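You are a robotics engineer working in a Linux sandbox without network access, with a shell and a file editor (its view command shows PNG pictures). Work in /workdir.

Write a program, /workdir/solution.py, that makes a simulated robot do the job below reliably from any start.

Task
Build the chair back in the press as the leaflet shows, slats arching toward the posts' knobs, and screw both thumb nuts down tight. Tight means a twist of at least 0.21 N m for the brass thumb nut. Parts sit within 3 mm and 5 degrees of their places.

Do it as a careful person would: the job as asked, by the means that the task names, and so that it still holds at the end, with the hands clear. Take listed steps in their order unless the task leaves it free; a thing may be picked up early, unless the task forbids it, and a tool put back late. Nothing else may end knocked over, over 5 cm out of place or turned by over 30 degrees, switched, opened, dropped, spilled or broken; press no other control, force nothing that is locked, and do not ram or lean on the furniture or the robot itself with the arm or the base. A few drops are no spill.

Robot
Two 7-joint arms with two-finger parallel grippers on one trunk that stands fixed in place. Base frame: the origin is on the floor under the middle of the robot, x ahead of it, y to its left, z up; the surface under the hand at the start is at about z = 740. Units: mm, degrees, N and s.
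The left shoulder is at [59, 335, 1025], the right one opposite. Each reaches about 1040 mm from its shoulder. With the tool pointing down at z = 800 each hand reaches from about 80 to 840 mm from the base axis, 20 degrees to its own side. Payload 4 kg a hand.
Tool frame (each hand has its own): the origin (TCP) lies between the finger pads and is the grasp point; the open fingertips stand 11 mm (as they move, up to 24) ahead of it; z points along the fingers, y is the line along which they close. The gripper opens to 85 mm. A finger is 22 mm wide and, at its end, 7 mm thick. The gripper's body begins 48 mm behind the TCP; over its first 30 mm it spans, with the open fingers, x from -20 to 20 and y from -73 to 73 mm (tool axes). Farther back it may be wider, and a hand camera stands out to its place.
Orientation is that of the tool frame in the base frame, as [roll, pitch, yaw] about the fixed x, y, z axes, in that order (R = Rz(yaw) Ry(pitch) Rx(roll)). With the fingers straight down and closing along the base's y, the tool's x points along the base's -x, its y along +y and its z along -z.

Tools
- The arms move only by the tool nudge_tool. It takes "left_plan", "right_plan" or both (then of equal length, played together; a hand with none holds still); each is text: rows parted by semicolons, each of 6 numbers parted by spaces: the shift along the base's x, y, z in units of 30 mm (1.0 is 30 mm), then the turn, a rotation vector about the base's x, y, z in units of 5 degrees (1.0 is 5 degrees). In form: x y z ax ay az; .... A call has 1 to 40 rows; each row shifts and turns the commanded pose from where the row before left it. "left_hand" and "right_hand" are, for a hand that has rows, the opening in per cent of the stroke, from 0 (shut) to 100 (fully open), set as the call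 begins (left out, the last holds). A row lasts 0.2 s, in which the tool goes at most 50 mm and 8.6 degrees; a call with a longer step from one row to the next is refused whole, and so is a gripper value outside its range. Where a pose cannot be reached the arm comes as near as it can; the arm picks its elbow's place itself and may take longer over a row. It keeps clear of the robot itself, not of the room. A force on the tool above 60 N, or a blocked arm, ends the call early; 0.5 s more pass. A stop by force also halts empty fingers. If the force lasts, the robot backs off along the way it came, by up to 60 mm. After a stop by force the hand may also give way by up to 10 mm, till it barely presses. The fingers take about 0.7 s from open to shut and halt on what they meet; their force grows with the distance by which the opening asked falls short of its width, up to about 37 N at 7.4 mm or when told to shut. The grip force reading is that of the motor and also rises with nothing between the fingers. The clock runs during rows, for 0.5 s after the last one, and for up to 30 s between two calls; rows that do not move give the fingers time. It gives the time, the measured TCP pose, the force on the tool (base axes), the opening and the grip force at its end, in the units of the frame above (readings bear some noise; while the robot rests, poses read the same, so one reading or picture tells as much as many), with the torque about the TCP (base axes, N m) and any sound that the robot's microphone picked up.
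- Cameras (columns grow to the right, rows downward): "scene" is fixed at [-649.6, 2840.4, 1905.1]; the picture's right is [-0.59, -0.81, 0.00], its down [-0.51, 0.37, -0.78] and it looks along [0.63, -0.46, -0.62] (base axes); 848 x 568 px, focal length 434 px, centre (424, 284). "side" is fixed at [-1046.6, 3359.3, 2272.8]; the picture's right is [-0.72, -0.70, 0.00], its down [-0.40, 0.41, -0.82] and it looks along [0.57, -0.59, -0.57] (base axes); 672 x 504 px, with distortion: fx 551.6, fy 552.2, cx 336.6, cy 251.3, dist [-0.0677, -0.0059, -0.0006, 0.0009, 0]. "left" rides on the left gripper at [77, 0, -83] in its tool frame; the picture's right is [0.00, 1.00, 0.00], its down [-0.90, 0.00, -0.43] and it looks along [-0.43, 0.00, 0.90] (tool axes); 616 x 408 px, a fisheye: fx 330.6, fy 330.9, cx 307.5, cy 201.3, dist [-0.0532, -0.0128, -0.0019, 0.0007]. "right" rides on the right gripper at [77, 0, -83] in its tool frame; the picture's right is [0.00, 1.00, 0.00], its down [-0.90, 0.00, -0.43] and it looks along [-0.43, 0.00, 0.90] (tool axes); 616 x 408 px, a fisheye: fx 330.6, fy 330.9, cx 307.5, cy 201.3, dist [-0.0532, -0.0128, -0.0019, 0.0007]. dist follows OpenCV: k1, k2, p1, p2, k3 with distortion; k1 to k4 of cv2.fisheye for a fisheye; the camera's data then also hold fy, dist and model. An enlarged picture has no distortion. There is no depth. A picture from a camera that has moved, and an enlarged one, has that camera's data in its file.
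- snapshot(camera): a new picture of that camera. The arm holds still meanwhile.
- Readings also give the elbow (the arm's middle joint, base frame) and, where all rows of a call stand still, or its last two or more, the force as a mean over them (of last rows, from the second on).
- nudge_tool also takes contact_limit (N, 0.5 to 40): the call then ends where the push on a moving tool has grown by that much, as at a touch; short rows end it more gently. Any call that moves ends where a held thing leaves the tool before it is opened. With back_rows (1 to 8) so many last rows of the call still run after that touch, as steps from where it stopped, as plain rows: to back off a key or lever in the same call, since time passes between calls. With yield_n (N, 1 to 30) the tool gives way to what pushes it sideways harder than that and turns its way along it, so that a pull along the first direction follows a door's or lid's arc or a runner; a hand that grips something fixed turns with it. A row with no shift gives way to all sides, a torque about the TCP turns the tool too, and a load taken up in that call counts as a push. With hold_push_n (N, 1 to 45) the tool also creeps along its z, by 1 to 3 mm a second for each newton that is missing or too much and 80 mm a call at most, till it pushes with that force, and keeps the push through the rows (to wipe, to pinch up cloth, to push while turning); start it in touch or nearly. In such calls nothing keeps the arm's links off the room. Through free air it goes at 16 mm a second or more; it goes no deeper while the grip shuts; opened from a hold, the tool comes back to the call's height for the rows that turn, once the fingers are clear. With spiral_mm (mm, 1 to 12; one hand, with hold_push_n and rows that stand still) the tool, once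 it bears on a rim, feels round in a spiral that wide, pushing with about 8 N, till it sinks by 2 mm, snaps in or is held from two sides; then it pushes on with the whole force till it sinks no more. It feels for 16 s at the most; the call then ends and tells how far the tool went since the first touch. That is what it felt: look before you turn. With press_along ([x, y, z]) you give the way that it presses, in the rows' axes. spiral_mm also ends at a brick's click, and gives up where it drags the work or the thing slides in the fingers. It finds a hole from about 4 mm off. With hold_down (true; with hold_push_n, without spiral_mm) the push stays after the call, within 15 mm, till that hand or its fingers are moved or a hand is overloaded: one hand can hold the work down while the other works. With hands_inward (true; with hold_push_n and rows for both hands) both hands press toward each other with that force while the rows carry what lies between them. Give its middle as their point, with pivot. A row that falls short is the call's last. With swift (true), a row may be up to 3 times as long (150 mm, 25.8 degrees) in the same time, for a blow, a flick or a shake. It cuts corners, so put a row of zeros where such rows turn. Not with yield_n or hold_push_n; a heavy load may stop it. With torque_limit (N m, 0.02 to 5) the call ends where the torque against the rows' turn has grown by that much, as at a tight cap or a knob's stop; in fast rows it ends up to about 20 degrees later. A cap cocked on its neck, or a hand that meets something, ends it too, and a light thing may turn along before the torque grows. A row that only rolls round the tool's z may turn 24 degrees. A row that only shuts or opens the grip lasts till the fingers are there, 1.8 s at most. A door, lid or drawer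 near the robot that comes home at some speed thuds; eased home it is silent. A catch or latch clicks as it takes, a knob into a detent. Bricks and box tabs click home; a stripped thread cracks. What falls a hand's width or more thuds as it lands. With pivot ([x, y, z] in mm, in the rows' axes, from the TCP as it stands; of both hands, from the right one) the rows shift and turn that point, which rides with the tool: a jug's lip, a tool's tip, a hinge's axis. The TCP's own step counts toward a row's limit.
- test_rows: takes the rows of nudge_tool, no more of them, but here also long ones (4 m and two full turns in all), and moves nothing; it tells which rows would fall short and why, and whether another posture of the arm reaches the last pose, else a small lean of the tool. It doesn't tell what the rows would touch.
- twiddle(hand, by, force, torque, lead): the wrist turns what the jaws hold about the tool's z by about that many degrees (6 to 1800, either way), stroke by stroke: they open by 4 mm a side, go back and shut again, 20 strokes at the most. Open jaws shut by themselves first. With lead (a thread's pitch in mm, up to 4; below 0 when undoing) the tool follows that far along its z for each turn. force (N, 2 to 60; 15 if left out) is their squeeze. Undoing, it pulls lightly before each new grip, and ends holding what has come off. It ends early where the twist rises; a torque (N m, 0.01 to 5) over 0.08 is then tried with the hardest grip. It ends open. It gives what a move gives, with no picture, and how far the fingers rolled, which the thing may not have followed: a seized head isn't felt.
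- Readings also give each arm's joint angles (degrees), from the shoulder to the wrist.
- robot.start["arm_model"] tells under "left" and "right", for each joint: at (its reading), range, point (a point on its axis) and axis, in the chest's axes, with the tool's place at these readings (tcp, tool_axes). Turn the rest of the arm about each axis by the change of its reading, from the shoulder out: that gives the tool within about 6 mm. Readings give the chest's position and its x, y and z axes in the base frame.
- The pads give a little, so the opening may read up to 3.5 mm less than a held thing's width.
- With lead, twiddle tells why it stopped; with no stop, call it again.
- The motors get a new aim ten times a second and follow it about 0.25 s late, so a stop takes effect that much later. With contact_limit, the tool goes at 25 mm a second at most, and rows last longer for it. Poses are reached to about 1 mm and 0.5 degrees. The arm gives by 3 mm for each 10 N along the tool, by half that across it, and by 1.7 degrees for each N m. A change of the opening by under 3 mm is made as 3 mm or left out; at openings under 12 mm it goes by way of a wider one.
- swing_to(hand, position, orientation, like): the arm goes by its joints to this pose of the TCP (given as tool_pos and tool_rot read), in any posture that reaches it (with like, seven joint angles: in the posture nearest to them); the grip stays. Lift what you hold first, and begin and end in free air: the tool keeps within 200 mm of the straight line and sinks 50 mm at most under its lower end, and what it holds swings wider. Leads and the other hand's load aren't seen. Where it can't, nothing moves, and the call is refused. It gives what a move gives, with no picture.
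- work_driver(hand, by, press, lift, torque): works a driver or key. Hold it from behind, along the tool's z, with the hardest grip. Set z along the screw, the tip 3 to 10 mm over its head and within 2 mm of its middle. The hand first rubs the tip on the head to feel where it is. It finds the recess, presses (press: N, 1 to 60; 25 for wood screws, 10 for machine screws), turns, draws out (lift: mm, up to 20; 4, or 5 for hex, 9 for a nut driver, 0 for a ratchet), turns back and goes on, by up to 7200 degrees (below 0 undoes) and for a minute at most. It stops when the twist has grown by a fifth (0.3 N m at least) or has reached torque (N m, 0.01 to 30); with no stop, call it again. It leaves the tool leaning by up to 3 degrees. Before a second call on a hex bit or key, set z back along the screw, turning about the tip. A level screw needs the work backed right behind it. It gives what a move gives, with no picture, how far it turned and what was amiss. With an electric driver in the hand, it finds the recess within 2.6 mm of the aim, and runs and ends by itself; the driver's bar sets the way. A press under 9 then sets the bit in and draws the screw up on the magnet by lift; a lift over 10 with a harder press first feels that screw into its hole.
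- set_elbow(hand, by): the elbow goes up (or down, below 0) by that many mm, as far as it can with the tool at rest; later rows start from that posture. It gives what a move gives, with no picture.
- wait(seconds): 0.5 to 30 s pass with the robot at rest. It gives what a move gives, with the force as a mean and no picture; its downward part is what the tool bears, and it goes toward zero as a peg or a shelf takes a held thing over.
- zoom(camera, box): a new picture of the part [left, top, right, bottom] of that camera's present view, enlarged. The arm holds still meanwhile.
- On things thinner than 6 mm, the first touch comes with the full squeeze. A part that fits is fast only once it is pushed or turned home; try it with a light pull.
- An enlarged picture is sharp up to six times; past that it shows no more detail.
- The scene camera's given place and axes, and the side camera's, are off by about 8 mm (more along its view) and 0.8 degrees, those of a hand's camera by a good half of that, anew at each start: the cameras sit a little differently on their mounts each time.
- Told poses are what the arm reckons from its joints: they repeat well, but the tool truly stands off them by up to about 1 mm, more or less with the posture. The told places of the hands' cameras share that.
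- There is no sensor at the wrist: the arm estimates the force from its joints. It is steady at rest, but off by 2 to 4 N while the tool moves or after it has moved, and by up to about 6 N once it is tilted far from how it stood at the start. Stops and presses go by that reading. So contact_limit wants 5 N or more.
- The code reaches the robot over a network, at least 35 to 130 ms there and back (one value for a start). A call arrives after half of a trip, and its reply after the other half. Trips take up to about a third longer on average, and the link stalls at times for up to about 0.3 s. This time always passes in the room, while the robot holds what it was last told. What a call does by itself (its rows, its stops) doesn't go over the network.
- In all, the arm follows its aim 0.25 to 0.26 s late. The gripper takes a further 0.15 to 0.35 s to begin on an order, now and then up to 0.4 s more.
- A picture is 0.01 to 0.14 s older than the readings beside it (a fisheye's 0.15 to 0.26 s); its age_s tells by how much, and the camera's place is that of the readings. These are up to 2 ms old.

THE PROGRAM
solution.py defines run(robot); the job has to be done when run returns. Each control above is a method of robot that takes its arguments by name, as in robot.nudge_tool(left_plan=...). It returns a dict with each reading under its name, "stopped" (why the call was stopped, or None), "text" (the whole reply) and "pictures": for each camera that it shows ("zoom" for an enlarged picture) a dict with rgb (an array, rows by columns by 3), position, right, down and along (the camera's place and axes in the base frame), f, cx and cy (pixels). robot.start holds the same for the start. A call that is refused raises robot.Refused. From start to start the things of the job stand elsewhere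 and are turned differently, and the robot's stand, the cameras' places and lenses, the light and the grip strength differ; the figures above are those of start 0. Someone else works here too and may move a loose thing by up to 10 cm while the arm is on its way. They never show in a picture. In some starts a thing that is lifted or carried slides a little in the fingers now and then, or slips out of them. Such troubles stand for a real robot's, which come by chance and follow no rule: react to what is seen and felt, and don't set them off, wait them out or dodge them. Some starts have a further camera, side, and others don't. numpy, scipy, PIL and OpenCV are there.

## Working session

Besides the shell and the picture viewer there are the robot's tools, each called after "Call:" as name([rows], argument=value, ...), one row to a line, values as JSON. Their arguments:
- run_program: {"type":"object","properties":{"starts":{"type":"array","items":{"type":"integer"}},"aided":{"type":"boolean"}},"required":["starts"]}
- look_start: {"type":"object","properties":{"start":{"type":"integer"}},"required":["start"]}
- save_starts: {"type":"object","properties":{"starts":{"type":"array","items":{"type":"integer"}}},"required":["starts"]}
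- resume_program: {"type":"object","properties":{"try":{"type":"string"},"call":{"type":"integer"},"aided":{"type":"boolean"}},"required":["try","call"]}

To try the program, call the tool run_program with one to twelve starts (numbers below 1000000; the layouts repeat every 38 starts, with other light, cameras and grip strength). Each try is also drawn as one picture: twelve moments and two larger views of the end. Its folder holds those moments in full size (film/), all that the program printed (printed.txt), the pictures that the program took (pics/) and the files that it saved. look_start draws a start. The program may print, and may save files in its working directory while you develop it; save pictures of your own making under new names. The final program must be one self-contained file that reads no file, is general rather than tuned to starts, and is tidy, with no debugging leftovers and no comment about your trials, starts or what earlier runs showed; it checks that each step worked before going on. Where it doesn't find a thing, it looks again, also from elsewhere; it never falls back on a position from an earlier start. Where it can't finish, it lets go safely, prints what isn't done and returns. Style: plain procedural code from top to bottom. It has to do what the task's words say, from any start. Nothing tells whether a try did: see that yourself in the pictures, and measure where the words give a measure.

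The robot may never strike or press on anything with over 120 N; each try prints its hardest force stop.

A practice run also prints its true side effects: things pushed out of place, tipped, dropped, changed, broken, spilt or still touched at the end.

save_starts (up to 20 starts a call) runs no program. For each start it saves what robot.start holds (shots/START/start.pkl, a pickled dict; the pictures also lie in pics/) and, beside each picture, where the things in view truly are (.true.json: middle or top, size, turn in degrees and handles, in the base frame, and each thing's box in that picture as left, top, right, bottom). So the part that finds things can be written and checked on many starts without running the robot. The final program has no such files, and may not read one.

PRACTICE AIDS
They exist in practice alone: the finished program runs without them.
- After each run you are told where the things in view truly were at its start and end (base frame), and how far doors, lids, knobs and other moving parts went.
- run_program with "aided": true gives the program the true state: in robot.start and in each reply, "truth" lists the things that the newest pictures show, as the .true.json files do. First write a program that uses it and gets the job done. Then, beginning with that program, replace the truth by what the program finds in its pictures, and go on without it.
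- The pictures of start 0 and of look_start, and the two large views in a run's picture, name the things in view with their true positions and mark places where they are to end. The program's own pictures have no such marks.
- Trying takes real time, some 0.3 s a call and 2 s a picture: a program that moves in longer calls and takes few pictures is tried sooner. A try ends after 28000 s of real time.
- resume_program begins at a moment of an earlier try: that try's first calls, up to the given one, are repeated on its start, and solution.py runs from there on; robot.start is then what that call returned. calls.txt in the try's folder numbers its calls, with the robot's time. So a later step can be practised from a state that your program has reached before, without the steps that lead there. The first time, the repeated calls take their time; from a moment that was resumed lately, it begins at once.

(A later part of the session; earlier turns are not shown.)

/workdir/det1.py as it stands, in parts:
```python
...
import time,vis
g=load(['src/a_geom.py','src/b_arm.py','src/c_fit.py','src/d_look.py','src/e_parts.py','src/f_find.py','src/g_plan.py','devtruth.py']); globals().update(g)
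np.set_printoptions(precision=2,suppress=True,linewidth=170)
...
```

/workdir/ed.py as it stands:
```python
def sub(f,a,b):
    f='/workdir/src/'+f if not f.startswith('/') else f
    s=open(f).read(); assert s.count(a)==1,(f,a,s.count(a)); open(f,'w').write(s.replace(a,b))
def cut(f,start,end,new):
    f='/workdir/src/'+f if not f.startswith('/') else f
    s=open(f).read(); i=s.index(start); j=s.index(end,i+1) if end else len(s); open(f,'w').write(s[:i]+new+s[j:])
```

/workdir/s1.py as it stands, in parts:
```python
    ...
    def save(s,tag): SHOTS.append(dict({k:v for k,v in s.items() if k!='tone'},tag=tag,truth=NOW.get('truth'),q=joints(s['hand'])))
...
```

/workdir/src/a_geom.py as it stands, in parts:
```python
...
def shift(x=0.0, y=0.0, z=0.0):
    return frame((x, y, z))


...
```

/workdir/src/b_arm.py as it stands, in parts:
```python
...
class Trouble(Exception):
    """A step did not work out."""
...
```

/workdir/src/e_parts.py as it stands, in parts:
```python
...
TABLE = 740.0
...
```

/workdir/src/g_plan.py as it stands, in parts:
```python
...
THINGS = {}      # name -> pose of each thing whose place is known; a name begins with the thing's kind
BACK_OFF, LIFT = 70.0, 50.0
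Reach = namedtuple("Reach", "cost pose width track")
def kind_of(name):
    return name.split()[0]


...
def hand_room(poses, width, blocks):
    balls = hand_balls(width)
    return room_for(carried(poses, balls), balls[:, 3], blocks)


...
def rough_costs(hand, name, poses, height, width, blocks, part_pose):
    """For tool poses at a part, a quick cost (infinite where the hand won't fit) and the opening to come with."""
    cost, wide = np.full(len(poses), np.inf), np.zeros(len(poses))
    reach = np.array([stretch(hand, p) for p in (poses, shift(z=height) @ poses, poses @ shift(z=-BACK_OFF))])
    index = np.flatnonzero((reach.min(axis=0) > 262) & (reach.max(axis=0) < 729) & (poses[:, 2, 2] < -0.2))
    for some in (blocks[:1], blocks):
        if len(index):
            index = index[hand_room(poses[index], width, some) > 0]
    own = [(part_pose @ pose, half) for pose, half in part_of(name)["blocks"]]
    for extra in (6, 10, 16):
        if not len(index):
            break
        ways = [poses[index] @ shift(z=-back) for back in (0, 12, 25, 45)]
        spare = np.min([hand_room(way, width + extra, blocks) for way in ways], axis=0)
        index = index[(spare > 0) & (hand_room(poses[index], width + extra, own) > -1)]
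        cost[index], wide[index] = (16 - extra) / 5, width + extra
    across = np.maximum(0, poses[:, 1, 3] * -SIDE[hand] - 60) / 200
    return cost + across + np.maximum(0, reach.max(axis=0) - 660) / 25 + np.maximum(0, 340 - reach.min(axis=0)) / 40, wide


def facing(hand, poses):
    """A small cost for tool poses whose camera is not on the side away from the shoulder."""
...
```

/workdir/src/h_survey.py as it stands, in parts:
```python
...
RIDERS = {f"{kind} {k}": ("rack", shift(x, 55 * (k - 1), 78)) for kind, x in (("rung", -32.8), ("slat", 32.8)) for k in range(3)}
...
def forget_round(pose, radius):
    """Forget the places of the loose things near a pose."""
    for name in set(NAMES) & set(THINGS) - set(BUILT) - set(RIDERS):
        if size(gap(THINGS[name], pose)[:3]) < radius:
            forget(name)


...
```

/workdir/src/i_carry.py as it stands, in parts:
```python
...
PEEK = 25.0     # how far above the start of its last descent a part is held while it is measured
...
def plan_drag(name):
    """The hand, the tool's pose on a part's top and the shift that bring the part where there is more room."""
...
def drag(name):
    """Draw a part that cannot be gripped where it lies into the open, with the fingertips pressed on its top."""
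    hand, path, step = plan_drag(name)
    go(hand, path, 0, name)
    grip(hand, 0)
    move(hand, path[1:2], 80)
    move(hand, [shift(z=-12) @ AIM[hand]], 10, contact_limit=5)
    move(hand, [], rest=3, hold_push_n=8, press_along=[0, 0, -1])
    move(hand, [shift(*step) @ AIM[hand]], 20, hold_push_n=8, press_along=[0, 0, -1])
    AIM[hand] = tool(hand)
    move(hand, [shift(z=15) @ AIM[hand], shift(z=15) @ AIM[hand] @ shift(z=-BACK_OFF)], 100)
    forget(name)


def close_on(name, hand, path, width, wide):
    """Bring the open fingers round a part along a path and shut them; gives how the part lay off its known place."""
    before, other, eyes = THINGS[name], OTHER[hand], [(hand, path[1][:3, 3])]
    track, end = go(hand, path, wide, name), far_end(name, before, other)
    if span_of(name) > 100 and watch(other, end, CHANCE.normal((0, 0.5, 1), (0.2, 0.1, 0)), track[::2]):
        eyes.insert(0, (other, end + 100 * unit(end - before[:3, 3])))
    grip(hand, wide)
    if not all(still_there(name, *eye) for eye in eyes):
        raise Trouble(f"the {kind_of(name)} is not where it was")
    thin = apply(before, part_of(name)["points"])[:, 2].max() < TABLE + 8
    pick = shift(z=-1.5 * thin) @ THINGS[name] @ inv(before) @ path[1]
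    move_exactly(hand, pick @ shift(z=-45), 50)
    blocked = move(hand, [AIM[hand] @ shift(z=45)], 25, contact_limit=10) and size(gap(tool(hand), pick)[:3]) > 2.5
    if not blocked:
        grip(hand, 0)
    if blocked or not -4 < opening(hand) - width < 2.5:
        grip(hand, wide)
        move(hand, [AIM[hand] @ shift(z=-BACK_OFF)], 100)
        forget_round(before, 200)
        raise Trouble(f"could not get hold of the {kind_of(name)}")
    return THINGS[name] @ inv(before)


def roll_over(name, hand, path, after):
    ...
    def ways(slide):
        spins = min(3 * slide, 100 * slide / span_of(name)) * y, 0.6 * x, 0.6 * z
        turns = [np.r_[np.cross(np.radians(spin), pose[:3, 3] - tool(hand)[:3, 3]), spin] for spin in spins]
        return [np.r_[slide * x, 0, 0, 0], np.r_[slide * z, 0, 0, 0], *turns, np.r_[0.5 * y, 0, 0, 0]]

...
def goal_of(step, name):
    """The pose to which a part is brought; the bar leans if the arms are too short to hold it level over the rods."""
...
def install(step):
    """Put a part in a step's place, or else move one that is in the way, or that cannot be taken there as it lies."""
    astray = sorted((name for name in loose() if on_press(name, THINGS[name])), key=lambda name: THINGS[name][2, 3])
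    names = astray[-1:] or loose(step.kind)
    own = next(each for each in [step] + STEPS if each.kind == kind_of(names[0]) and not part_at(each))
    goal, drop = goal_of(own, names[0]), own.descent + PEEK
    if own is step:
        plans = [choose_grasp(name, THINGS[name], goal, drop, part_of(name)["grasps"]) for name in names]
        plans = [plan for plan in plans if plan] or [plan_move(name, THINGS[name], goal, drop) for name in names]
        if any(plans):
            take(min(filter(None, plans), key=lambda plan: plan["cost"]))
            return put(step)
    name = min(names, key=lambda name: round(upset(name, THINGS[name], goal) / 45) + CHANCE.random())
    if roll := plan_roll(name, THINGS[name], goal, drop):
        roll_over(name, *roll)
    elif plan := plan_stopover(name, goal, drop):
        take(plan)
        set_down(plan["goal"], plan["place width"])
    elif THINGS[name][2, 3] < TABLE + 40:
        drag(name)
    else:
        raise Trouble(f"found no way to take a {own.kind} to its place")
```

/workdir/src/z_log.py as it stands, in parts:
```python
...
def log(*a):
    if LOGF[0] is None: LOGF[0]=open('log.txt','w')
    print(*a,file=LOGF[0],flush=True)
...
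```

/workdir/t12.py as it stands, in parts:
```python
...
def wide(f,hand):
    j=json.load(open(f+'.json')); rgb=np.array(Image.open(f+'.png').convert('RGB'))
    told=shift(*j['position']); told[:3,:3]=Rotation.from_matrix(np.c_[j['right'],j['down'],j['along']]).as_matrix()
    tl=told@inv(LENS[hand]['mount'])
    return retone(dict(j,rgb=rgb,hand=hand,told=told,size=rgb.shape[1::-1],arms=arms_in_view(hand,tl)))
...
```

```bash
cd /workdir && python3 - <<'E'
import glob,re
for f in sorted(glob.glob('runs/0[234]*/log.txt')):
    if int(f[5:8])>44: continue
    L=open(f).read().split('\n'); last=None
    for i,l in enumerate(L):
        if l.startswith(' choose_grasp') and 'none' not in l: kind=l.split()[1]
        if re.match(r'\s+#\d+',l):
            if 'left the tool' in l:
                prev=[x for x in L[max(0,i-12):i] if re.match(r'\s+#\d+',x)][-3:]
                print(f[5:-8],kind,' | '.join(re.match(r'\s+#\d+ (\d+s \w+ \w \[[^\]]*\])',x)[1] for x in prev[-2:]+[l]))
E
```

```text
030_start11 nut 543s nudge l [468.4, -81.4, 767.4] | 544s nudge l [467.9, -80.9, 817.1] | 548s swing l [653.0, -38.0, 1007.2]
031_start42 rung 195s nudge l [563.5, 400.1, 885.6] | 197s nudge l [563.5, 400.5, 935.8] | 198s swing l [582.5, 391.6, 1073.7]
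031_start44 bar 452s nudge r [562.6, -56.4, 768.3] | 453s nudge r [562.2, -56.4, 818.5] | 456s swing r [543.3, -46.1, 839.1]
031_start50 saddle 418s nudge r [450.8, -366.8, 765.5] | 420s nudge r [450.2, -366.4, 815.7] | 422s swing r [468.5, -341.7, 827.9]
031_start50 saddle 480s nudge r [653.3, -155.1, 1018.2] | 484s swing r [467.7, -255.7, 983.7] | 489s swing r [450.7, -427.3, 808.3]
036_start65 bar 580s nudge l [704.7, -28.5, 988.5] | 582s nudge l [704.2, -29.9, 999.3] | 584s nudge l [676.8, -24.6, 1066.5]
036_start71 bar 562s nudge r [623.3, -133.0, 815.3] | 565s swing r [520.8, -163.4, 863.8] | 566s swing r [536.7, -160.1, 910.2]
038_start65 bar 601s swing r [558.2, -381.9, 1095.8] | 602s nudge r [558.1, -381.7, 1096.0] | 604s nudge l [703.0, -29.3, 1029.5]
038_start72 post 374s nudge l [521.3, 10.2, 765.9] | 376s nudge l [521.2, 10.2, 765.8] | 377s nudge l [520.9, 10.7, 813.5]
038_start73 nut 960s nudge l [484.3, -292.9, 767.6] | 962s nudge l [484.1, -293.1, 767.6] | 963s nudge l [483.9, -292.8, 818.4]
038_start75 bar 624s nudge r [705.0, -9.9, 1009.8] | 626s nudge r [704.6, -8.2, 1018.3] | 628s nudge r [724.3, 18.5, 1046.9]
040_start1 bar 294s nudge r [682.0, -91.1, 772.7] | 296s nudge r [682.4, -91.5, 773.4] | 297s nudge r [681.5, -91.3, 801.9]
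040_start1 bar 369s nudge l [688.8, -82.9, 773.3] | 370s nudge l [689.3, -82.3, 775.4] | 371s nudge l [689.3, -82.5, 801.9]
041_start1 post 140s nudge l [550.5, -36.7, 775.8] | 142s nudge l [551.1, -36.8, 777.5] | 143s nudge l [549.4, -36.5, 810.5]
043_start42 nut 1014s nudge r [506.0, -461.0, 767.9] | 1016s nudge r [505.5, -460.8, 768.4] | 1017s nudge r [505.3, -460.3, 818.1]
043_start65 saddle 450s nudge l [487.9, -264.7, 778.8] | 452s nudge l [487.8, -264.6, 829.6] | 454s swing l [500.5, -239.8, 881.2]
043_start73 nut 723s nudge l [481.0, -292.9, 767.8] | 724s nudge l [480.6, -292.6, 818.2] | 726s swing l [537.6, -245.0, 859.5]
044_start81 nut 699s nudge l [632.0, -7.9, 766.8] | 701s nudge l [631.8, -8.0, 767.2] | 702s nudge l [631.2, -7.8, 817.1]
044_start83 slat 335s nudge l [616.5, 382.7, 896.3] | 336s nudge l [615.7, 382.7, 946.8] | 338s swing l [608.9, 387.2, 952.3]
044_start86 post 69s nudge l [390.7, 42.9, 766.8] | 70s nudge l [390.7, 42.8, 817.4] | 73s swing l [398.7, 51.5, 861.7]
044_start86 saddle 582s nudge r [438.0, -305.4, 778.5] | 583s nudge r [437.7, -305.6, 828.5] | 586s swing r [497.1, -231.2, 893.0]
044_start91 nut 725s nudge r [633.7, -329.7, 763.0] | 726s nudge r [633.1, -329.5, 812.6] | 731s swing r [634.4, -214.7, 1040.2]
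```

```bash
cd /workdir && for s in 76 79 87 82; do echo "--- $s"; grep -E "^  !! (FORCED|build)|^ hunt|^ plan_drag|^ plan_stopover|^ goes_in|^ set_down" runs/045_start$s/log.txt | cut -c1-150 | head -24; done
```

```text
--- 76
 goes_in True [5.9s]
  !! FORCED DROP rung 1 (259.7 253.2 1254.7 y-44.5 t158.7)
  !! build raised Trouble('forced drop')
 hunt (513.6 619.2 746.5 y-90.7 t90.0) [139.3s]
 goes_in True [10.9s]
 goes_in True [11.7s]
 plan_stopover none [1.7s]
  !! build raised Trouble('found no way to take a rung')
 plan_stopover none [1.8s]
  !! build raised Trouble('found no way to take a rung')
 plan_stopover none [2.8s]
  !! build raised Trouble('found no way to take a rung')
 plan_stopover none [1.8s]
  !! build raised Trouble('found no way to take a rung')
--- 79
 goes_in True [5.9s]
  !! FORCED DROP rung 2 (579.0 350.7 1098.7 y-23.2 t161.7)
  !! build raised Trouble('forced drop')
 hunt (587.2 258.6 762.1 y-91.7 t75.6) [29.6s]
 goes_in True [11.1s]
 goes_in True [10.6s]
 goes_in True [10.2s]
  !! FORCED DROP slat 0 (529.7 220.4 997.4 y12.9 t151.2)
  !! build raised Trouble('forced drop')
 hunt (548.4 285.3 753.6 y149.5 t81.8) [37.1s]
  !! build raised Trouble('the slat is not where it was')
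 hunt (591.4 373.7 820.9 y-69.6 t2.8) [8.3s]
  !! FORCED DROP slat 2 (605.7 309.1 1086.5 y16.6 t150.0)
  !! build raised Trouble('forced drop')
 hunt (646.9 167.8 743.0 y178.8 t90.0) [38.2s]
 goes_in True [18.2s]
  !! build raised Trouble('the slat is not where it was')
 hunt (542.7 294.9 743.0 y-64.8 t90.0) [43.7s]
 plan_stopover (428.4 39.8 743.0 y2.1 t90.0) [2.6s]
  !! build raised Trouble('could not get hold of the slat')
 hunt (542.7 295.8 744.0 y-64.6 t90.0) [10.7s]
 hunt (646.6 168.8 743.7 y178.8 t90.0) [8.7s]
 plan_stopover (428.4 39.8 743.0 y-179.4 t90.0) [2.0s]
 set_down  [26.0s]
--- 87
 goes_in False [5.6s]
 goes_in True [6.1s]
  !! FORCED DROP rung 2 (685.2 346.8 1107.3 y-2.4 t149.0)
  !! build raised Trouble('forced drop')
 hunt (654.1 262.7 755.4 y-106.0 t98.2) [33.5s]
 goes_in True [13.4s]
 goes_in True [12.1s]
 plan_stopover (503.4 99.8 746.5 y-86.1 t90.0) [2.4s]
 set_down  [22.6s]
 goes_in True [14.7s]
  !! build raised Trouble('the slat is not where it was')
 hunt (679.9 357.7 816.1 y-84.6 t3.3) [10.8s]
  !! build raised Trouble('the slat is not where it was')
 hunt (678.7 356.2 818.0 y-84.5 t4.8) [14.6s]
  !! FORCED DROP slat 1 (621.7 344.0 949.7 y9.3 t136.5)
  !! build raised Trouble('forced drop')
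 hunt (741.8 -119.8 931.3 y-0.8 t96.7) [943.5s]
  !! build raised Trouble('the slat is not where it was')
  !! build raised Trouble('did not find a slat')
  !! build raised Trouble('did not find a slat')
  !! build raised Trouble('did not find a slat')
  !! build raised Trouble('did not find a slat')
--- 82
 goes_in False [5.8s]
 goes_in False [6.8s]
 goes_in True [6.2s]
  !! FORCED DROP rung 2 (577.9 373.9 1141.8 y-1.1 t160.3)
  !! build raised Trouble('forced drop')
 hunt (586.7 454.6 768.9 y155.7 t87.9) [47.0s]
 goes_in True [10.8s]
 goes_in True [13.0s]
 plan_stopover none [8.0s]
 plan_drag left (583.7 452.8 810.1 y30.0 t150.0) [ -7.25 -27.05   0.  ] [0.1s]
 hunt (589.2 441.2 769.8 y2.6 t88.0) [53.8s]
 goes_in True [18.7s]
  !! FORCED DROP slat 0 (449.7 262.9 1004.4 y21.6 t146.7)
  !! build raised Trouble('forced drop')
 hunt (416.2 347.2 743.0 y-164.1 t90.0) [46.4s]
  !! FORCED DROP slat 1 (550.9 72.5 1106.9 y10.7 t147.9)
  !! build raised Trouble('forced drop')
  !! build raised Trouble('did not find a slat')
 hunt (415.7 348.0 743.8 y-164.9 t89.9) [13.3s]
  !! build raised Trouble('did not find a slat')
 hunt (417.3 348.7 744.3 y-164.7 t89.8) [11.3s]
  !! build raised Trouble('did not find a slat')
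 hunt (416.1 348.0 743.9 y-164.8 t90.0) [12.2s]
  !! build raised Trouble('did not find a slat')
```

```bash
cd /workdir && grep -n -B9 "build raised Trouble('could not get hold" runs/045_start79/log.txt | grep -v -e "!! " -e "^--" | cut -c1-230 | head -60; grep -E "^  !! (FORCED|build)|^ hunt|^ plan_drag|^ plan_stopover|^ goes_in|^ set_down" runs/045_start79/log.txt | cut -c1-150 | tail -n +24
```

```text
885-   #352 530s nudge l [484.9, 267.9, 836.7] [180.0, 0.2, 25.3] F [1.5, 0.7, 0.6] T [0.07, 0.38, -0.1] w 85.2 J [-5, 33, -18, 106, 15, 42, -47]  
886- go left [8.3s]
887-   #353 531s nudge l [484.9, 267.9, 836.7] [180.0, 0.2, 25.3] F [1.4, 0.7, 0.5] T [0.07, 0.37, -0.11] w 41.5 J [-5, 33, -18, 106, 15, 42, -47] {'left_hand': 48.24} 
888-  fit302 still_there slat 0 l sure 0.80 ev 66 moved [-0.1  0.7  0.  -0.  -0.  -0.3] -> (542.6 295.5 743.0 y-65.1 t90.0) true slat d[-0.8 -0.2  0. ] y-65.0 t90 [0.1s]
889-   #355 532s nudge l [484.2, 268.6, 810.0] [179.9, 0.1, 24.8] F [-0.1, -1.3, 2.0] T [0.29, 0.16, -0.07] w 41.5 J [-4, 36, -17, 107, 16, 38, -48]  
890-   #356 535s nudge l [484.2, 268.5, 778.3] [-180.0, 0.1, 24.9] F [0.6, -0.5, 3.7] T [0.31, 0.18, -0.08] w 41.5 J [-2, 39, -15, 108, 17, 33, -49] {'contact_limit': 10} STOP stopped in row 9 (left hand): the force on the tool ch
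891-   #357 535s nudge l [484.2, 268.5, 778.4] [-180.0, 0.1, 24.8] F [0.5, -0.3, 3.1] T [0.3, 0.18, -0.09] w 41.5 J [-2, 39, -15, 108, 17, 33, -49] {'left_hand': 48.24} 
892-   #358 537s nudge l [484.9, 268.8, 848.5] [179.9, 0.0, 24.8] F [-0.3, 1.0, 0.6] T [-0.06, -0.01, -0.08] w 41.5 J [-4, 32, -18, 105, 13, 44, -45]  
1162-   #466 720s nudge r [635.9, 35.0, 820.1] [-179.8, -39.9, 88.5] F [2.7, 0.0, 1.3] T [-0.01, 0.07, 0.37] w 31.2 J [2, 60, -29, 71, -20, 40, 87] {'right_hand': 36.47} 
1163-  fit364 still_there slat 2 r sure 0.71 ev 79 moved [ 1.   1.   0.  -0.   0.   0.1] -> (639.6 150.1 743.0 y178.9 t90.0) true slat d[-0.7  0.2  0. ] y178.0 t90 [0.1s]
1164-   #468 721s nudge r [637.7, 52.5, 799.7] [-179.7, -39.8, 88.5] F [0.1, -1.6, -3.0] T [0.51, -0.04, 0.17] w 31.2 J [4, 63, -28, 70, -19, 39, 87]  
1165-   #469 722s nudge r [637.5, 52.2, 798.7] [179.8, -40.2, 89.3] F [1.1, -0.3, -4.3] T [0.46, 0.02, 0.24] w 31.2 J [3, 63, -29, 70, -19, 39, 88]  
1166-   #470 723s nudge r [637.4, 52.1, 798.6] [179.8, -40.2, 88.7] F [0.3, 0.2, -2.4] T [0.28, -0.06, 0.2] w 31.2 J [3, 63, -29, 70, -19, 38, 88]  
1167-   #471 725s nudge r [639.2, 71.8, 778.2] [179.6, -40.3, 88.9] F [-0.2, -0.7, -0.7] T [0.27, -0.15, 0.11] w 31.2 J [5, 66, -29, 68, -19, 36, 87] {'contact_limit': 10} STOP stopped in row 8 (right hand): the force on the tool 
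1168-   #472 726s nudge r [637.6, 70.6, 778.2] [179.7, -40.3, 88.9] F [1.0, 0.0, 1.3] T [0.22, -0.09, 0.28] w 31.2 J [5, 66, -29, 68, -19, 36, 88] {'right_hand': 36.47} 
1169-   #473 727s nudge r [636.9, 25.1, 830.7] [179.7, -40.2, 88.8] F [1.7, 0.8, -2.3] T [0.16, 0.1, 0.26] w 31.2 J [0, 59, -30, 72, -19, 41, 88]  
1207-   #493 752s nudge r [634.7, 35.7, 820.8] [178.8, -39.6, 89.2] F [1.2, -1.1, 0.6] T [0.04, 0.05, 0.26] w 85.2 J [2, 60, -29, 73, -19, 38, 88]  
1208- go right [5.4s]
1209-   #494 753s nudge r [634.7, 35.7, 820.9] [178.8, -39.6, 89.2] F [1.1, -0.7, 0.7] T [-0.01, 0.04, 0.25] w 34.8 J [2, 60, -29, 73, -19, 38, 88] {'right_hand': 41.18} 
1210-  fit368 still_there slat 2 r sure 0.73 ev 86 moved [-0.4  0.7  0.   0.  -0.  -0.4] -> (639.4 149.9 743.5 y177.8 t90.2) true slat d[-0.9  0.2  0.4] y178.0 t90 [0.0s]
1211-   #496 754s nudge r [634.8, 52.3, 799.9] [178.8, -39.6, 88.7] F [0.3, 0.7, -2.5] T [0.1, -0.09, 0.03] w 34.8 J [3, 62, -29, 72, -19, 36, 87]  
1212-   #497 757s nudge r [636.6, 72.2, 777.7] [178.7, -39.6, 88.7] F [-0.7, -0.5, -0.8] T [0.12, -0.17, 0.04] w 34.8 J [6, 65, -29, 70, -19, 34, 87] {'contact_limit': 10} STOP stopped in row 8 (right hand): the force on the tool 
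1213-   #498 758s nudge r [636.2, 71.6, 777.6] [178.6, -39.7, 88.8] F [-0.3, 0.0, 0.3] T [0.21, -0.23, 0.02] w 34.8 J [6, 65, -29, 70, -19, 34, 87] {'right_hand': 41.18} 
1214-   #499 759s nudge r [633.2, 27.0, 831.6] [178.7, -39.6, 88.7] F [-0.5, -0.5, -1.1] T [0.19, -0.17, -0.02] w 34.8 J [0, 58, -30, 74, -19, 38, 87]  
1252-   #518 786s nudge r [635.0, 35.9, 821.3] [178.8, -39.8, 89.3] F [0.9, -0.9, -1.2] T [0.11, -0.07, 0.1] w 85.2 J [2, 60, -29, 73, -20, 39, 88]  
1253- go right [6.4s]
1254-   #519 787s nudge r [635.1, 35.9, 821.4] [178.8, -39.8, 89.3] F [1.1, -1.0, -1.1] T [0.12, -0.06, 0.12] w 35.5 J [2, 60, -29, 73, -20, 39, 88] {'right_hand': 41.18} 
1255-  fit372 still_there slat 2 r sure 0.75 ev 90 moved [ 0.3  0.4  0.  -0.   0.  -0.7] -> (639.7 150.0 743.9 y177.8 t90.1) true slat d[-0.6  0.2  0.8] y178.0 t90 [0.1s]
1256-   #521 788s nudge r [635.2, 52.2, 800.4] [178.7, -39.8, 88.8] F [-0.1, -2.5, -1.5] T [0.44, -0.19, 0.05] w 35.5 J [4, 62, -28, 72, -20, 36, 88]  
1257-   #522 791s nudge r [637.3, 70.9, 777.8] [178.6, -39.8, 88.8] F [1.7, 0.7, -3.3] T [0.09, 0.06, 0.2] w 35.5 J [6, 65, -28, 70, -20, 34, 88] {'contact_limit': 10} STOP stopped in row 9 (right hand): the force on the tool chan
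1258-   #523 792s nudge r [636.6, 71.2, 777.7] [178.7, -39.8, 88.8] F [1.8, 0.6, -3.5] T [0.11, 0.05, 0.2] w 35.5 J [6, 65, -28, 70, -20, 34, 88] {'right_hand': 41.18} 
1259-   #524 793s nudge r [633.8, 26.0, 832.0] [178.6, -39.8, 88.8] F [1.4, -1.1, -4.5] T [0.55, -0.13, 0.17] w 35.5 J [0, 58, -30, 74, -20, 38, 88]  
1297-   #543 817s nudge r [634.1, 35.4, 820.9] [178.3, -39.8, 89.4] F [0.3, -0.4, -0.7] T [0.02, -0.14, 0.1] w 85.2 J [2, 59, -29, 74, -20, 37, 89]  
1298- go right [6.1s]
1299-   #544 818s nudge r [633.9, 35.5, 821.0] [178.3, -39.8, 89.4] F [0.6, -0.5, -0.3] T [0.02, -0.11, 0.12] w 34.8 J [2, 59, -29, 74, -20, 37, 89] {'right_hand': 41.18} 
1300-  fit376 still_there slat 2 r sure 0.75 ev 90 moved [-0.3  0.4  0.   0.   0.  -0.3] -> (639.3 149.9 743.9 y177.8 t90.2) true slat d[-1.   0.1  0.8] y178.0 t90 [0.0s]
1301-   #546 820s nudge r [634.4, 52.0, 800.5] [178.5, -39.8, 88.8] F [2.1, -1.5, -0.7] T [0.3, 0.04, 0.28] w 34.8 J [3, 62, -29, 73, -20, 35, 88]  
1302-   #547 822s nudge r [636.4, 73.6, 777.7] [178.3, -39.8, 88.9] F [0.7, 0.4, -0.2] T [0.32, -0.03, 0.45] w 34.8 J [6, 65, -28, 70, -20, 34, 88] {'contact_limit': 10} STOP stopped in row 10 (right hand): the force on the tool c
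1303-   #548 823s nudge r [636.1, 72.7, 777.5] [178.2, -39.9, 89.0] F [1.2, 1.7, -0.3] T [0.28, -0.13, 0.39] w 34.8 J [6, 65, -29, 70, -20, 33, 88] {'right_hand': 41.18} 
1304-   #549 824s nudge r [632.6, 27.1, 830.3] [178.5, -39.8, 88.8] F [1.1, 0.2, -2.5] T [0.19, -0.02, 0.29] w 34.8 J [0, 58, -30, 75, -20, 38, 88]  
 set_down  [26.0s]
 goes_in True [17.0s]
 plan_stopover none [2.8s]
 plan_drag left (645.7 172.1 780.8 y-75.0 t150.0) [-14.   -24.25   0.  ] [0.2s]
 hunt (638.6 149.0 743.0 y178.8 t90.0) [69.2s]
  !! build raised Trouble('could not get hold of the slat')
 hunt (639.9 149.2 743.5 y178.2 t90.2) [12.7s]
  !! build raised Trouble('could not get hold of the slat')
 hunt (639.4 149.5 743.9 y178.5 t90.1) [13.7s]
  !! build raised Trouble('could not get hold of the slat')
 hunt (639.6 149.4 743.9 y178.1 t90.2) [12.8s]
  !! build raised Trouble('could not get hold of the slat')
```

```bash
cd /workdir && cat > pv.py <<'E'
import sys,glob
from PIL import Image
d=glob.glob('/workdir/runs/%03d_start%s'%(int(sys.argv[1]),sys.argv[2]))[0]
fs=[f for n in sys.argv[3:] for f in glob.glob(d+'/pics/%03d_*.png'%int(n))]
ims=[Image.open(f).convert('RGB') for f in fs]
ims=[i.resize((int(i.width*480/i.height),480)) for i in ims]
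W=sum(i.width for i in ims); o=Image.new('RGB',(W,480)); x=0
for i in ims: o.paste(i,(x,0)); x+=i.width
o.save('/workdir/v/a.png'); print([f.split('/')[-1] for f in fs])
E
python3 pv.py 45 79 354 467 520; sed -n '890p;1167p' runs/045_start79/log.txt | cut -c150-600
```

```text
['467_zoom.png']
ntact_limit': 10} STOP stopped in row 9 (left hand): the force on the tool changed by as much as was asked; the commanded pose now lies on the row's line, as far along as the tool got
ntact_limit': 10} STOP stopped in row 8 (right hand): the force on the tool changed by as much as was asked; the commanded pose now lies on the row's line, as far along as the tool got
```

View /workdir/v/a.png

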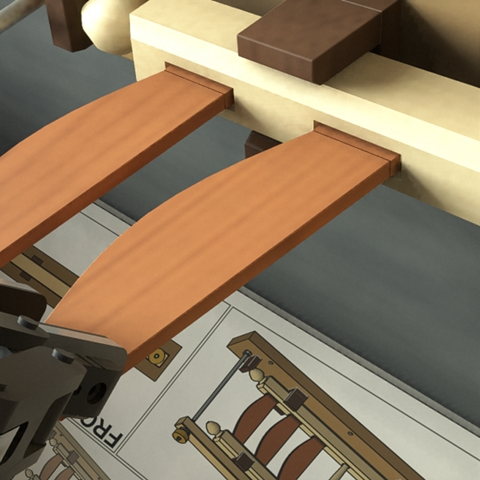

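```bash
cd /workdir && python3 fv.py 45:79:302 45:79:364
```

```text
(no output)
```

View /workdir/v/a.png

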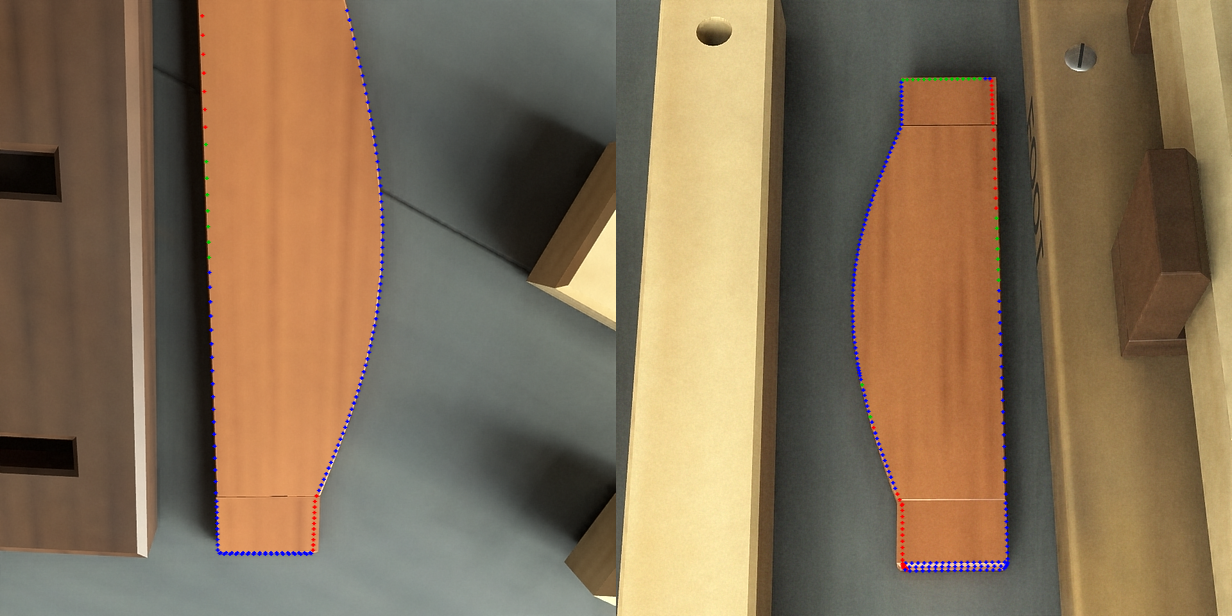

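```bash
cd /workdir && python3 - <<'E'
from ed import *
sub('g_plan.py','''BACK_OFF, LIFT =''','''MISSED = {}      # name -> the tool poses in which the fingers failed to get hold of a part
BACK_OFF, LIFT =''')
sub('g_plan.py','''        ways = [poses[index] @ shift(z=-back) for back in (0, 12, 25, 45)]
        spare = np.min([hand_room(way, width + extra, blocks) for way in ways], axis=0)
        index = index[(spare > 0) & (hand_room(poses[index], width + extra, own) > -1)]
        cost[index], wide[index] = (16 - extra) / 5, width + extra
''','''        ways = [poses[index] @ shift(z=-back) for back in (0, 12, 25, 45)]
        spare = np.min([hand_room(way, width + extra, blocks[1:]) for way in ways], axis=0)
        fits = (spare > 0) & (hand_room(ways[0], width + extra, blocks[:1]) > 0)
        fits &= hand_room(ways[0], width + extra, own) > -1
        index, tight = index[fits], (16 - extra) / 5 + 0.6 * np.maximum(0, 4 - spare[fits])
        wide[index[tight < cost[index]]], cost[index] = width + extra, np.minimum(cost[index], tight)
    for pose in MISSED.get(name, ()):
        cost += 4 * (np.linalg.norm((poses - pose) * (30, 30, 30, 1), axis=(1, 2)) < 16)
''')
sub('i_carry.py','''        forget_round(before, 200)
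        raise Trouble(f"could not get hold of the {kind_of(name)}")
''','''        forget_round(before, 200)
        MISSED.setdefault(name, []).append(pick)
        raise Trouble(f"could not get hold of the {kind_of(name)}")
    MISSED.pop(name, None)
''')
sub('i_carry.py','''    hand, path, step = plan_drag(name)
''','''    MISSED.pop(name, None)
    hand, path, step = plan_drag(name)
''')
sub('i_carry.py','''    goal, drop = goal_of(own, names[0]), own.descent + PEEK
''','''    goal, drop = goal_of(own, names[0]), own.descent + PEEK
    lying = [name for name in names if THINGS[name][2, 3] < TABLE + 40 and name not in RIDERS]
    for name in lying:
        if len(MISSED.get(name, ())) > 1:
            return drag(name)
''')
sub('i_carry.py','''    elif THINGS[name][2, 3] < TABLE + 40:
''','''    elif name in lying:
''')
E
cat dry.py | head -40; python3 mk.py; (python3 dry.py 0 1 4 > c1.txt 2>&1 &); python3 dry.py 8 18 33 > c2.txt 2>&1; sleep 10; cat c1.txt c2.txt | cut -c1-220
```

```text
import sys,os
os.environ['OMP_NUM_THREADS']='1'; os.environ['OPENBLAS_NUM_THREADS']='1'
from dv import *
import time, numpy as np, traceback
from vis import truth
PRESSES=pickle.load(open('presses.pkl','rb'))
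LEAF=pickle.load(open('leaf.pkl','rb')) if os.path.exists('leaf.pkl') else None
def setup(i,verbose=False,seed=0):
    g=env(); G=type('G',(),{'__getattr__':lambda s,k:g[k]})()
    np.set_printoptions(precision=1,suppress=True,linewidth=200)
    start=pickle.load(open(f'shots/{i}/start.pkl','rb'))
    g['CHANCE']=np.random.default_rng(seed)
    stats=dict(clock=0,calls=0,swings=0,notes=[],short=0,plans=[])
    def say(*a):
        if verbose: print(*a,flush=True)
    class Robot:
        class Refused(Exception): pass
        def __init__(s):
            s.start=start; s.J={h:np.array(start[h+'_joint angles']) for h in ('left','right')}; s.W={'left':85.,'right':85.}; s.want=0; s.cmd={}
        def reply(s):
            out={'stopped':None,'clock':stats['clock']}; stats['calls']+=1
            for h in s.J:
                p=G.chain(h,s.J[h])[2][0]
                out[h+'_tool_pos']=p[:3,3].tolist(); out[h+'_tool_rot']=G.Rotation.from_matrix(p[:3,:3]).as_euler('xyz',degrees=True).tolist()
                out[h+'_joint angles']=s.J[h].tolist(); out[h+'_gripper_width']=s.W[h]; out[h+'_ft_torque']=[0,0,0]; out[h+'_force']=[0,0,0]
            return out
        def swing_to(s,hand,position,orientation,like):
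            stats['clock']+=1+np.abs(np.array(like)-s.J[hand]).max()/45; stats['swings']+=1
            s.J[hand]=np.array(like); return s.reply()
        def nudge_tool(s,**a):
            for h in s.J:
                if h+'_hand' in a: s.W[h]=max(a[h+'_hand']*.85, s.want-1 if a[h+'_hand']==0 else 0)
                if h+'_plan' in a:
                    p=G.chain(h,s.J[h])[2][0]
                    for row in a[h+'_plan'].split(';'):
                        r=np.array(row.split(),float)*(30,30,30,5,5,5); p=G.nudged(p,r); stats['clock']+=.2
                        if r.any():
                            j,ok=G.settle(h,s.J[h][None],p,4); s.J[h]=j[0]
                            if not ok[0] or G.slack(h,j[0])<-6: stats['short']+=1; say('   short',h,j[0],ok)
                    stats['clock']+=.6
0 px604 py11 OK cpu 59 clock 820 sw 97 short 0 pol2 rul1 rul1 rul1 sll4 sll2 sll1 pol2 sal3 sar3 bal2 wal4 war1 nul3 l0/60/180 nur2 r0/90/180 
1 px799 py-42 OK cpu 61 clock 1002 sw 115 short 0 pol2 pol7 rul2 rul2 rul2 sll12 sll8 sll7 por4 sal4 sar6 bal10 war4 war2 nul2 l45/30/90 nur1 r30/30/60 {'set_down post 0': 1, 'roll post 0': 1, 'roll post 1': 1}
4 px753 py-43 OK cpu 54 clock 948 sw 112 short 0 por7 rul2 rul1 rul1 sll8 sll6 sll5 por7 sar8 sar3 bar9 war4 war2 nul4 l30/30/90 nur2 r45/30/90 {'drag saddle 1': 2, 'search saddle 1': 2}
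8 px609 py-91 OK cpu 61 clock 837 sw 98 short 0 por2 rul1 rul1 rul1 slr3 slr4 sll2 por2 sar2 sar2 bar2 war3 war1 nur3 l15/60/180 nur2 r0/90/180 
18 px755 py-93 OK cpu 52 clock 921 sw 107 short 0 por6 rul2 rul1 rul1 slr5 slr6 sll5 por8 sar7 sar5 bar8 war5 war1 nur3 l30/30/90 nur2 r30/30/90 
33 px700 py-95 OK cpu 52 clock 909 sw 104 short 0 por3 rul2 rul1 rul1 slr5 slr4 slr3 por3 sar4 sar2 bar7 war4 war1 nur3 l30/30/90 nur9 r15/30/90 
```

```bash
cd /workdir && awk 'length>120{print FILENAME":"FNR": "length": "$0}' src/[a-k]*.py
```

```text
src/b_arm.py:209: 126:             keep = there & (slack(hand, angles) > 0) & (room(hand, angles, width, NOTHING, blocks, [PARKED[OTHER[hand]]]) > 0)
src/b_arm.py:290: 126:               for angles, pose in zip(line, chain(hand, line)[2]) for up, back in ((70, 0), (140, 40), (220, 100), (60, 120))]
src/d_look.py:74: 146:     return outside + 20 * np.maximum(0, poses[:, 2, 2] + 0.25) + (angle / 16) ** 2 + (np.log(np.linalg.norm(away, axis=1) / distance) / 0.28) ** 2
src/e_parts.py:46: 123:                              for x, z in ((14.35, 28), (25, 28), (25, 55), (17.35, 55), (14.35, 52))]) for side in (1, -1)]
src/e_parts.py:102: 127:     return part([lathe([(12, -1.5), (12, 1.5)])], [ring(4.5, 1.5), ring(4.5, -1.5)[::-1]], grasps, range(0, 360, 15), (0, 180),
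src/e_parts.py:123: 125:     lines = [np.array([[x, 42.75, z] for x, z in ((-11, -26.3), (11, -26.3), (11, 9.2), (9, 11.2), (-9, 11.2), (-11, 9.2))]),
src/e_parts.py:129: 121: PARTS = {"fingers": make_fingers(), "press": make_press(), "post": make_post(), "rung": make_rung(), "slat": make_slat(),
src/e_parts.py:130: 123:          "saddle": make_saddle(), "bar": make_bar(), "washer": make_washer(), "nut": make_nut(), "leaflet": make_leaflet(),
src/g_plan.py:90: 122:     return cost + across + np.maximum(0, reach.max(axis=0) - 660) / 25 + np.maximum(0, 340 - reach.min(axis=0)) / 40, wide
src/g_plan.py:151: 124:         if upset(name, whole @ pose, goal) > upset(name, pose, goal) - 20 and not plan_move(name, whole @ pose, goal, drop):
src/h_survey.py:8: 129: RIDERS = {f"{kind} {k}": ("rack", shift(x, 55 * (k - 1), 78)) for kind, x in (("rung", -32.8), ("slat", 32.8)) for k in range(3)}
src/h_survey.py:55: 126:                 thing, pose = PARTS["press"], nudged(press, state[12:15] @ on_table(1, 1) + state[15 + 3 * k:][:3] @ WAYS[:3])
src/h_survey.py:80: 127:         close = [zoomed for side in (1, -1) for zoomed in enlarge(hand, apply(tool(hand), points[points[:, 1] * side > 0]), 4)]
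src/h_survey.py:182: 121:             if kind in ("rest", "saddle", "nut") and count < len(VIEWS) and {"bar", "post 0", "post 1"} & set(missing()):
src/h_survey.py:228: 121:         possible = (points[:, 2].min() > TABLE - 7 and room_for(points[None], np.zeros(len(points)), solid_blocks()) > -5
src/i_carry.py:200: 121:     """Lower the tool; past the mouth of a hole it goes round in small circles, or a tenon would stick on the chamfer."""
src/i_carry.py:211: 122:     spots = [pose for pose in peeks(step, way[0], point) if np.isfinite(best_track(hand, [pose] + way, width, blocks)[0])]
src/i_carry.py:376: 121:     """Count as built what sits in a place as high as the step's; if that stays empty, what is higher has to come off."""
src/j_screw.py:25: 122:             options.append((360 / stroke[2] + stroke[0] / 30 + max(0, reach.max() - 660) / 25 + facing(hand, poses).mean()
src/j_screw.py:106: 123:                 if not can_follow(hand, stroke_path(THINGS[name][:3, 3], *plan["stroke"])[1:], NUT_OPEN, blocks_but(name)):
```

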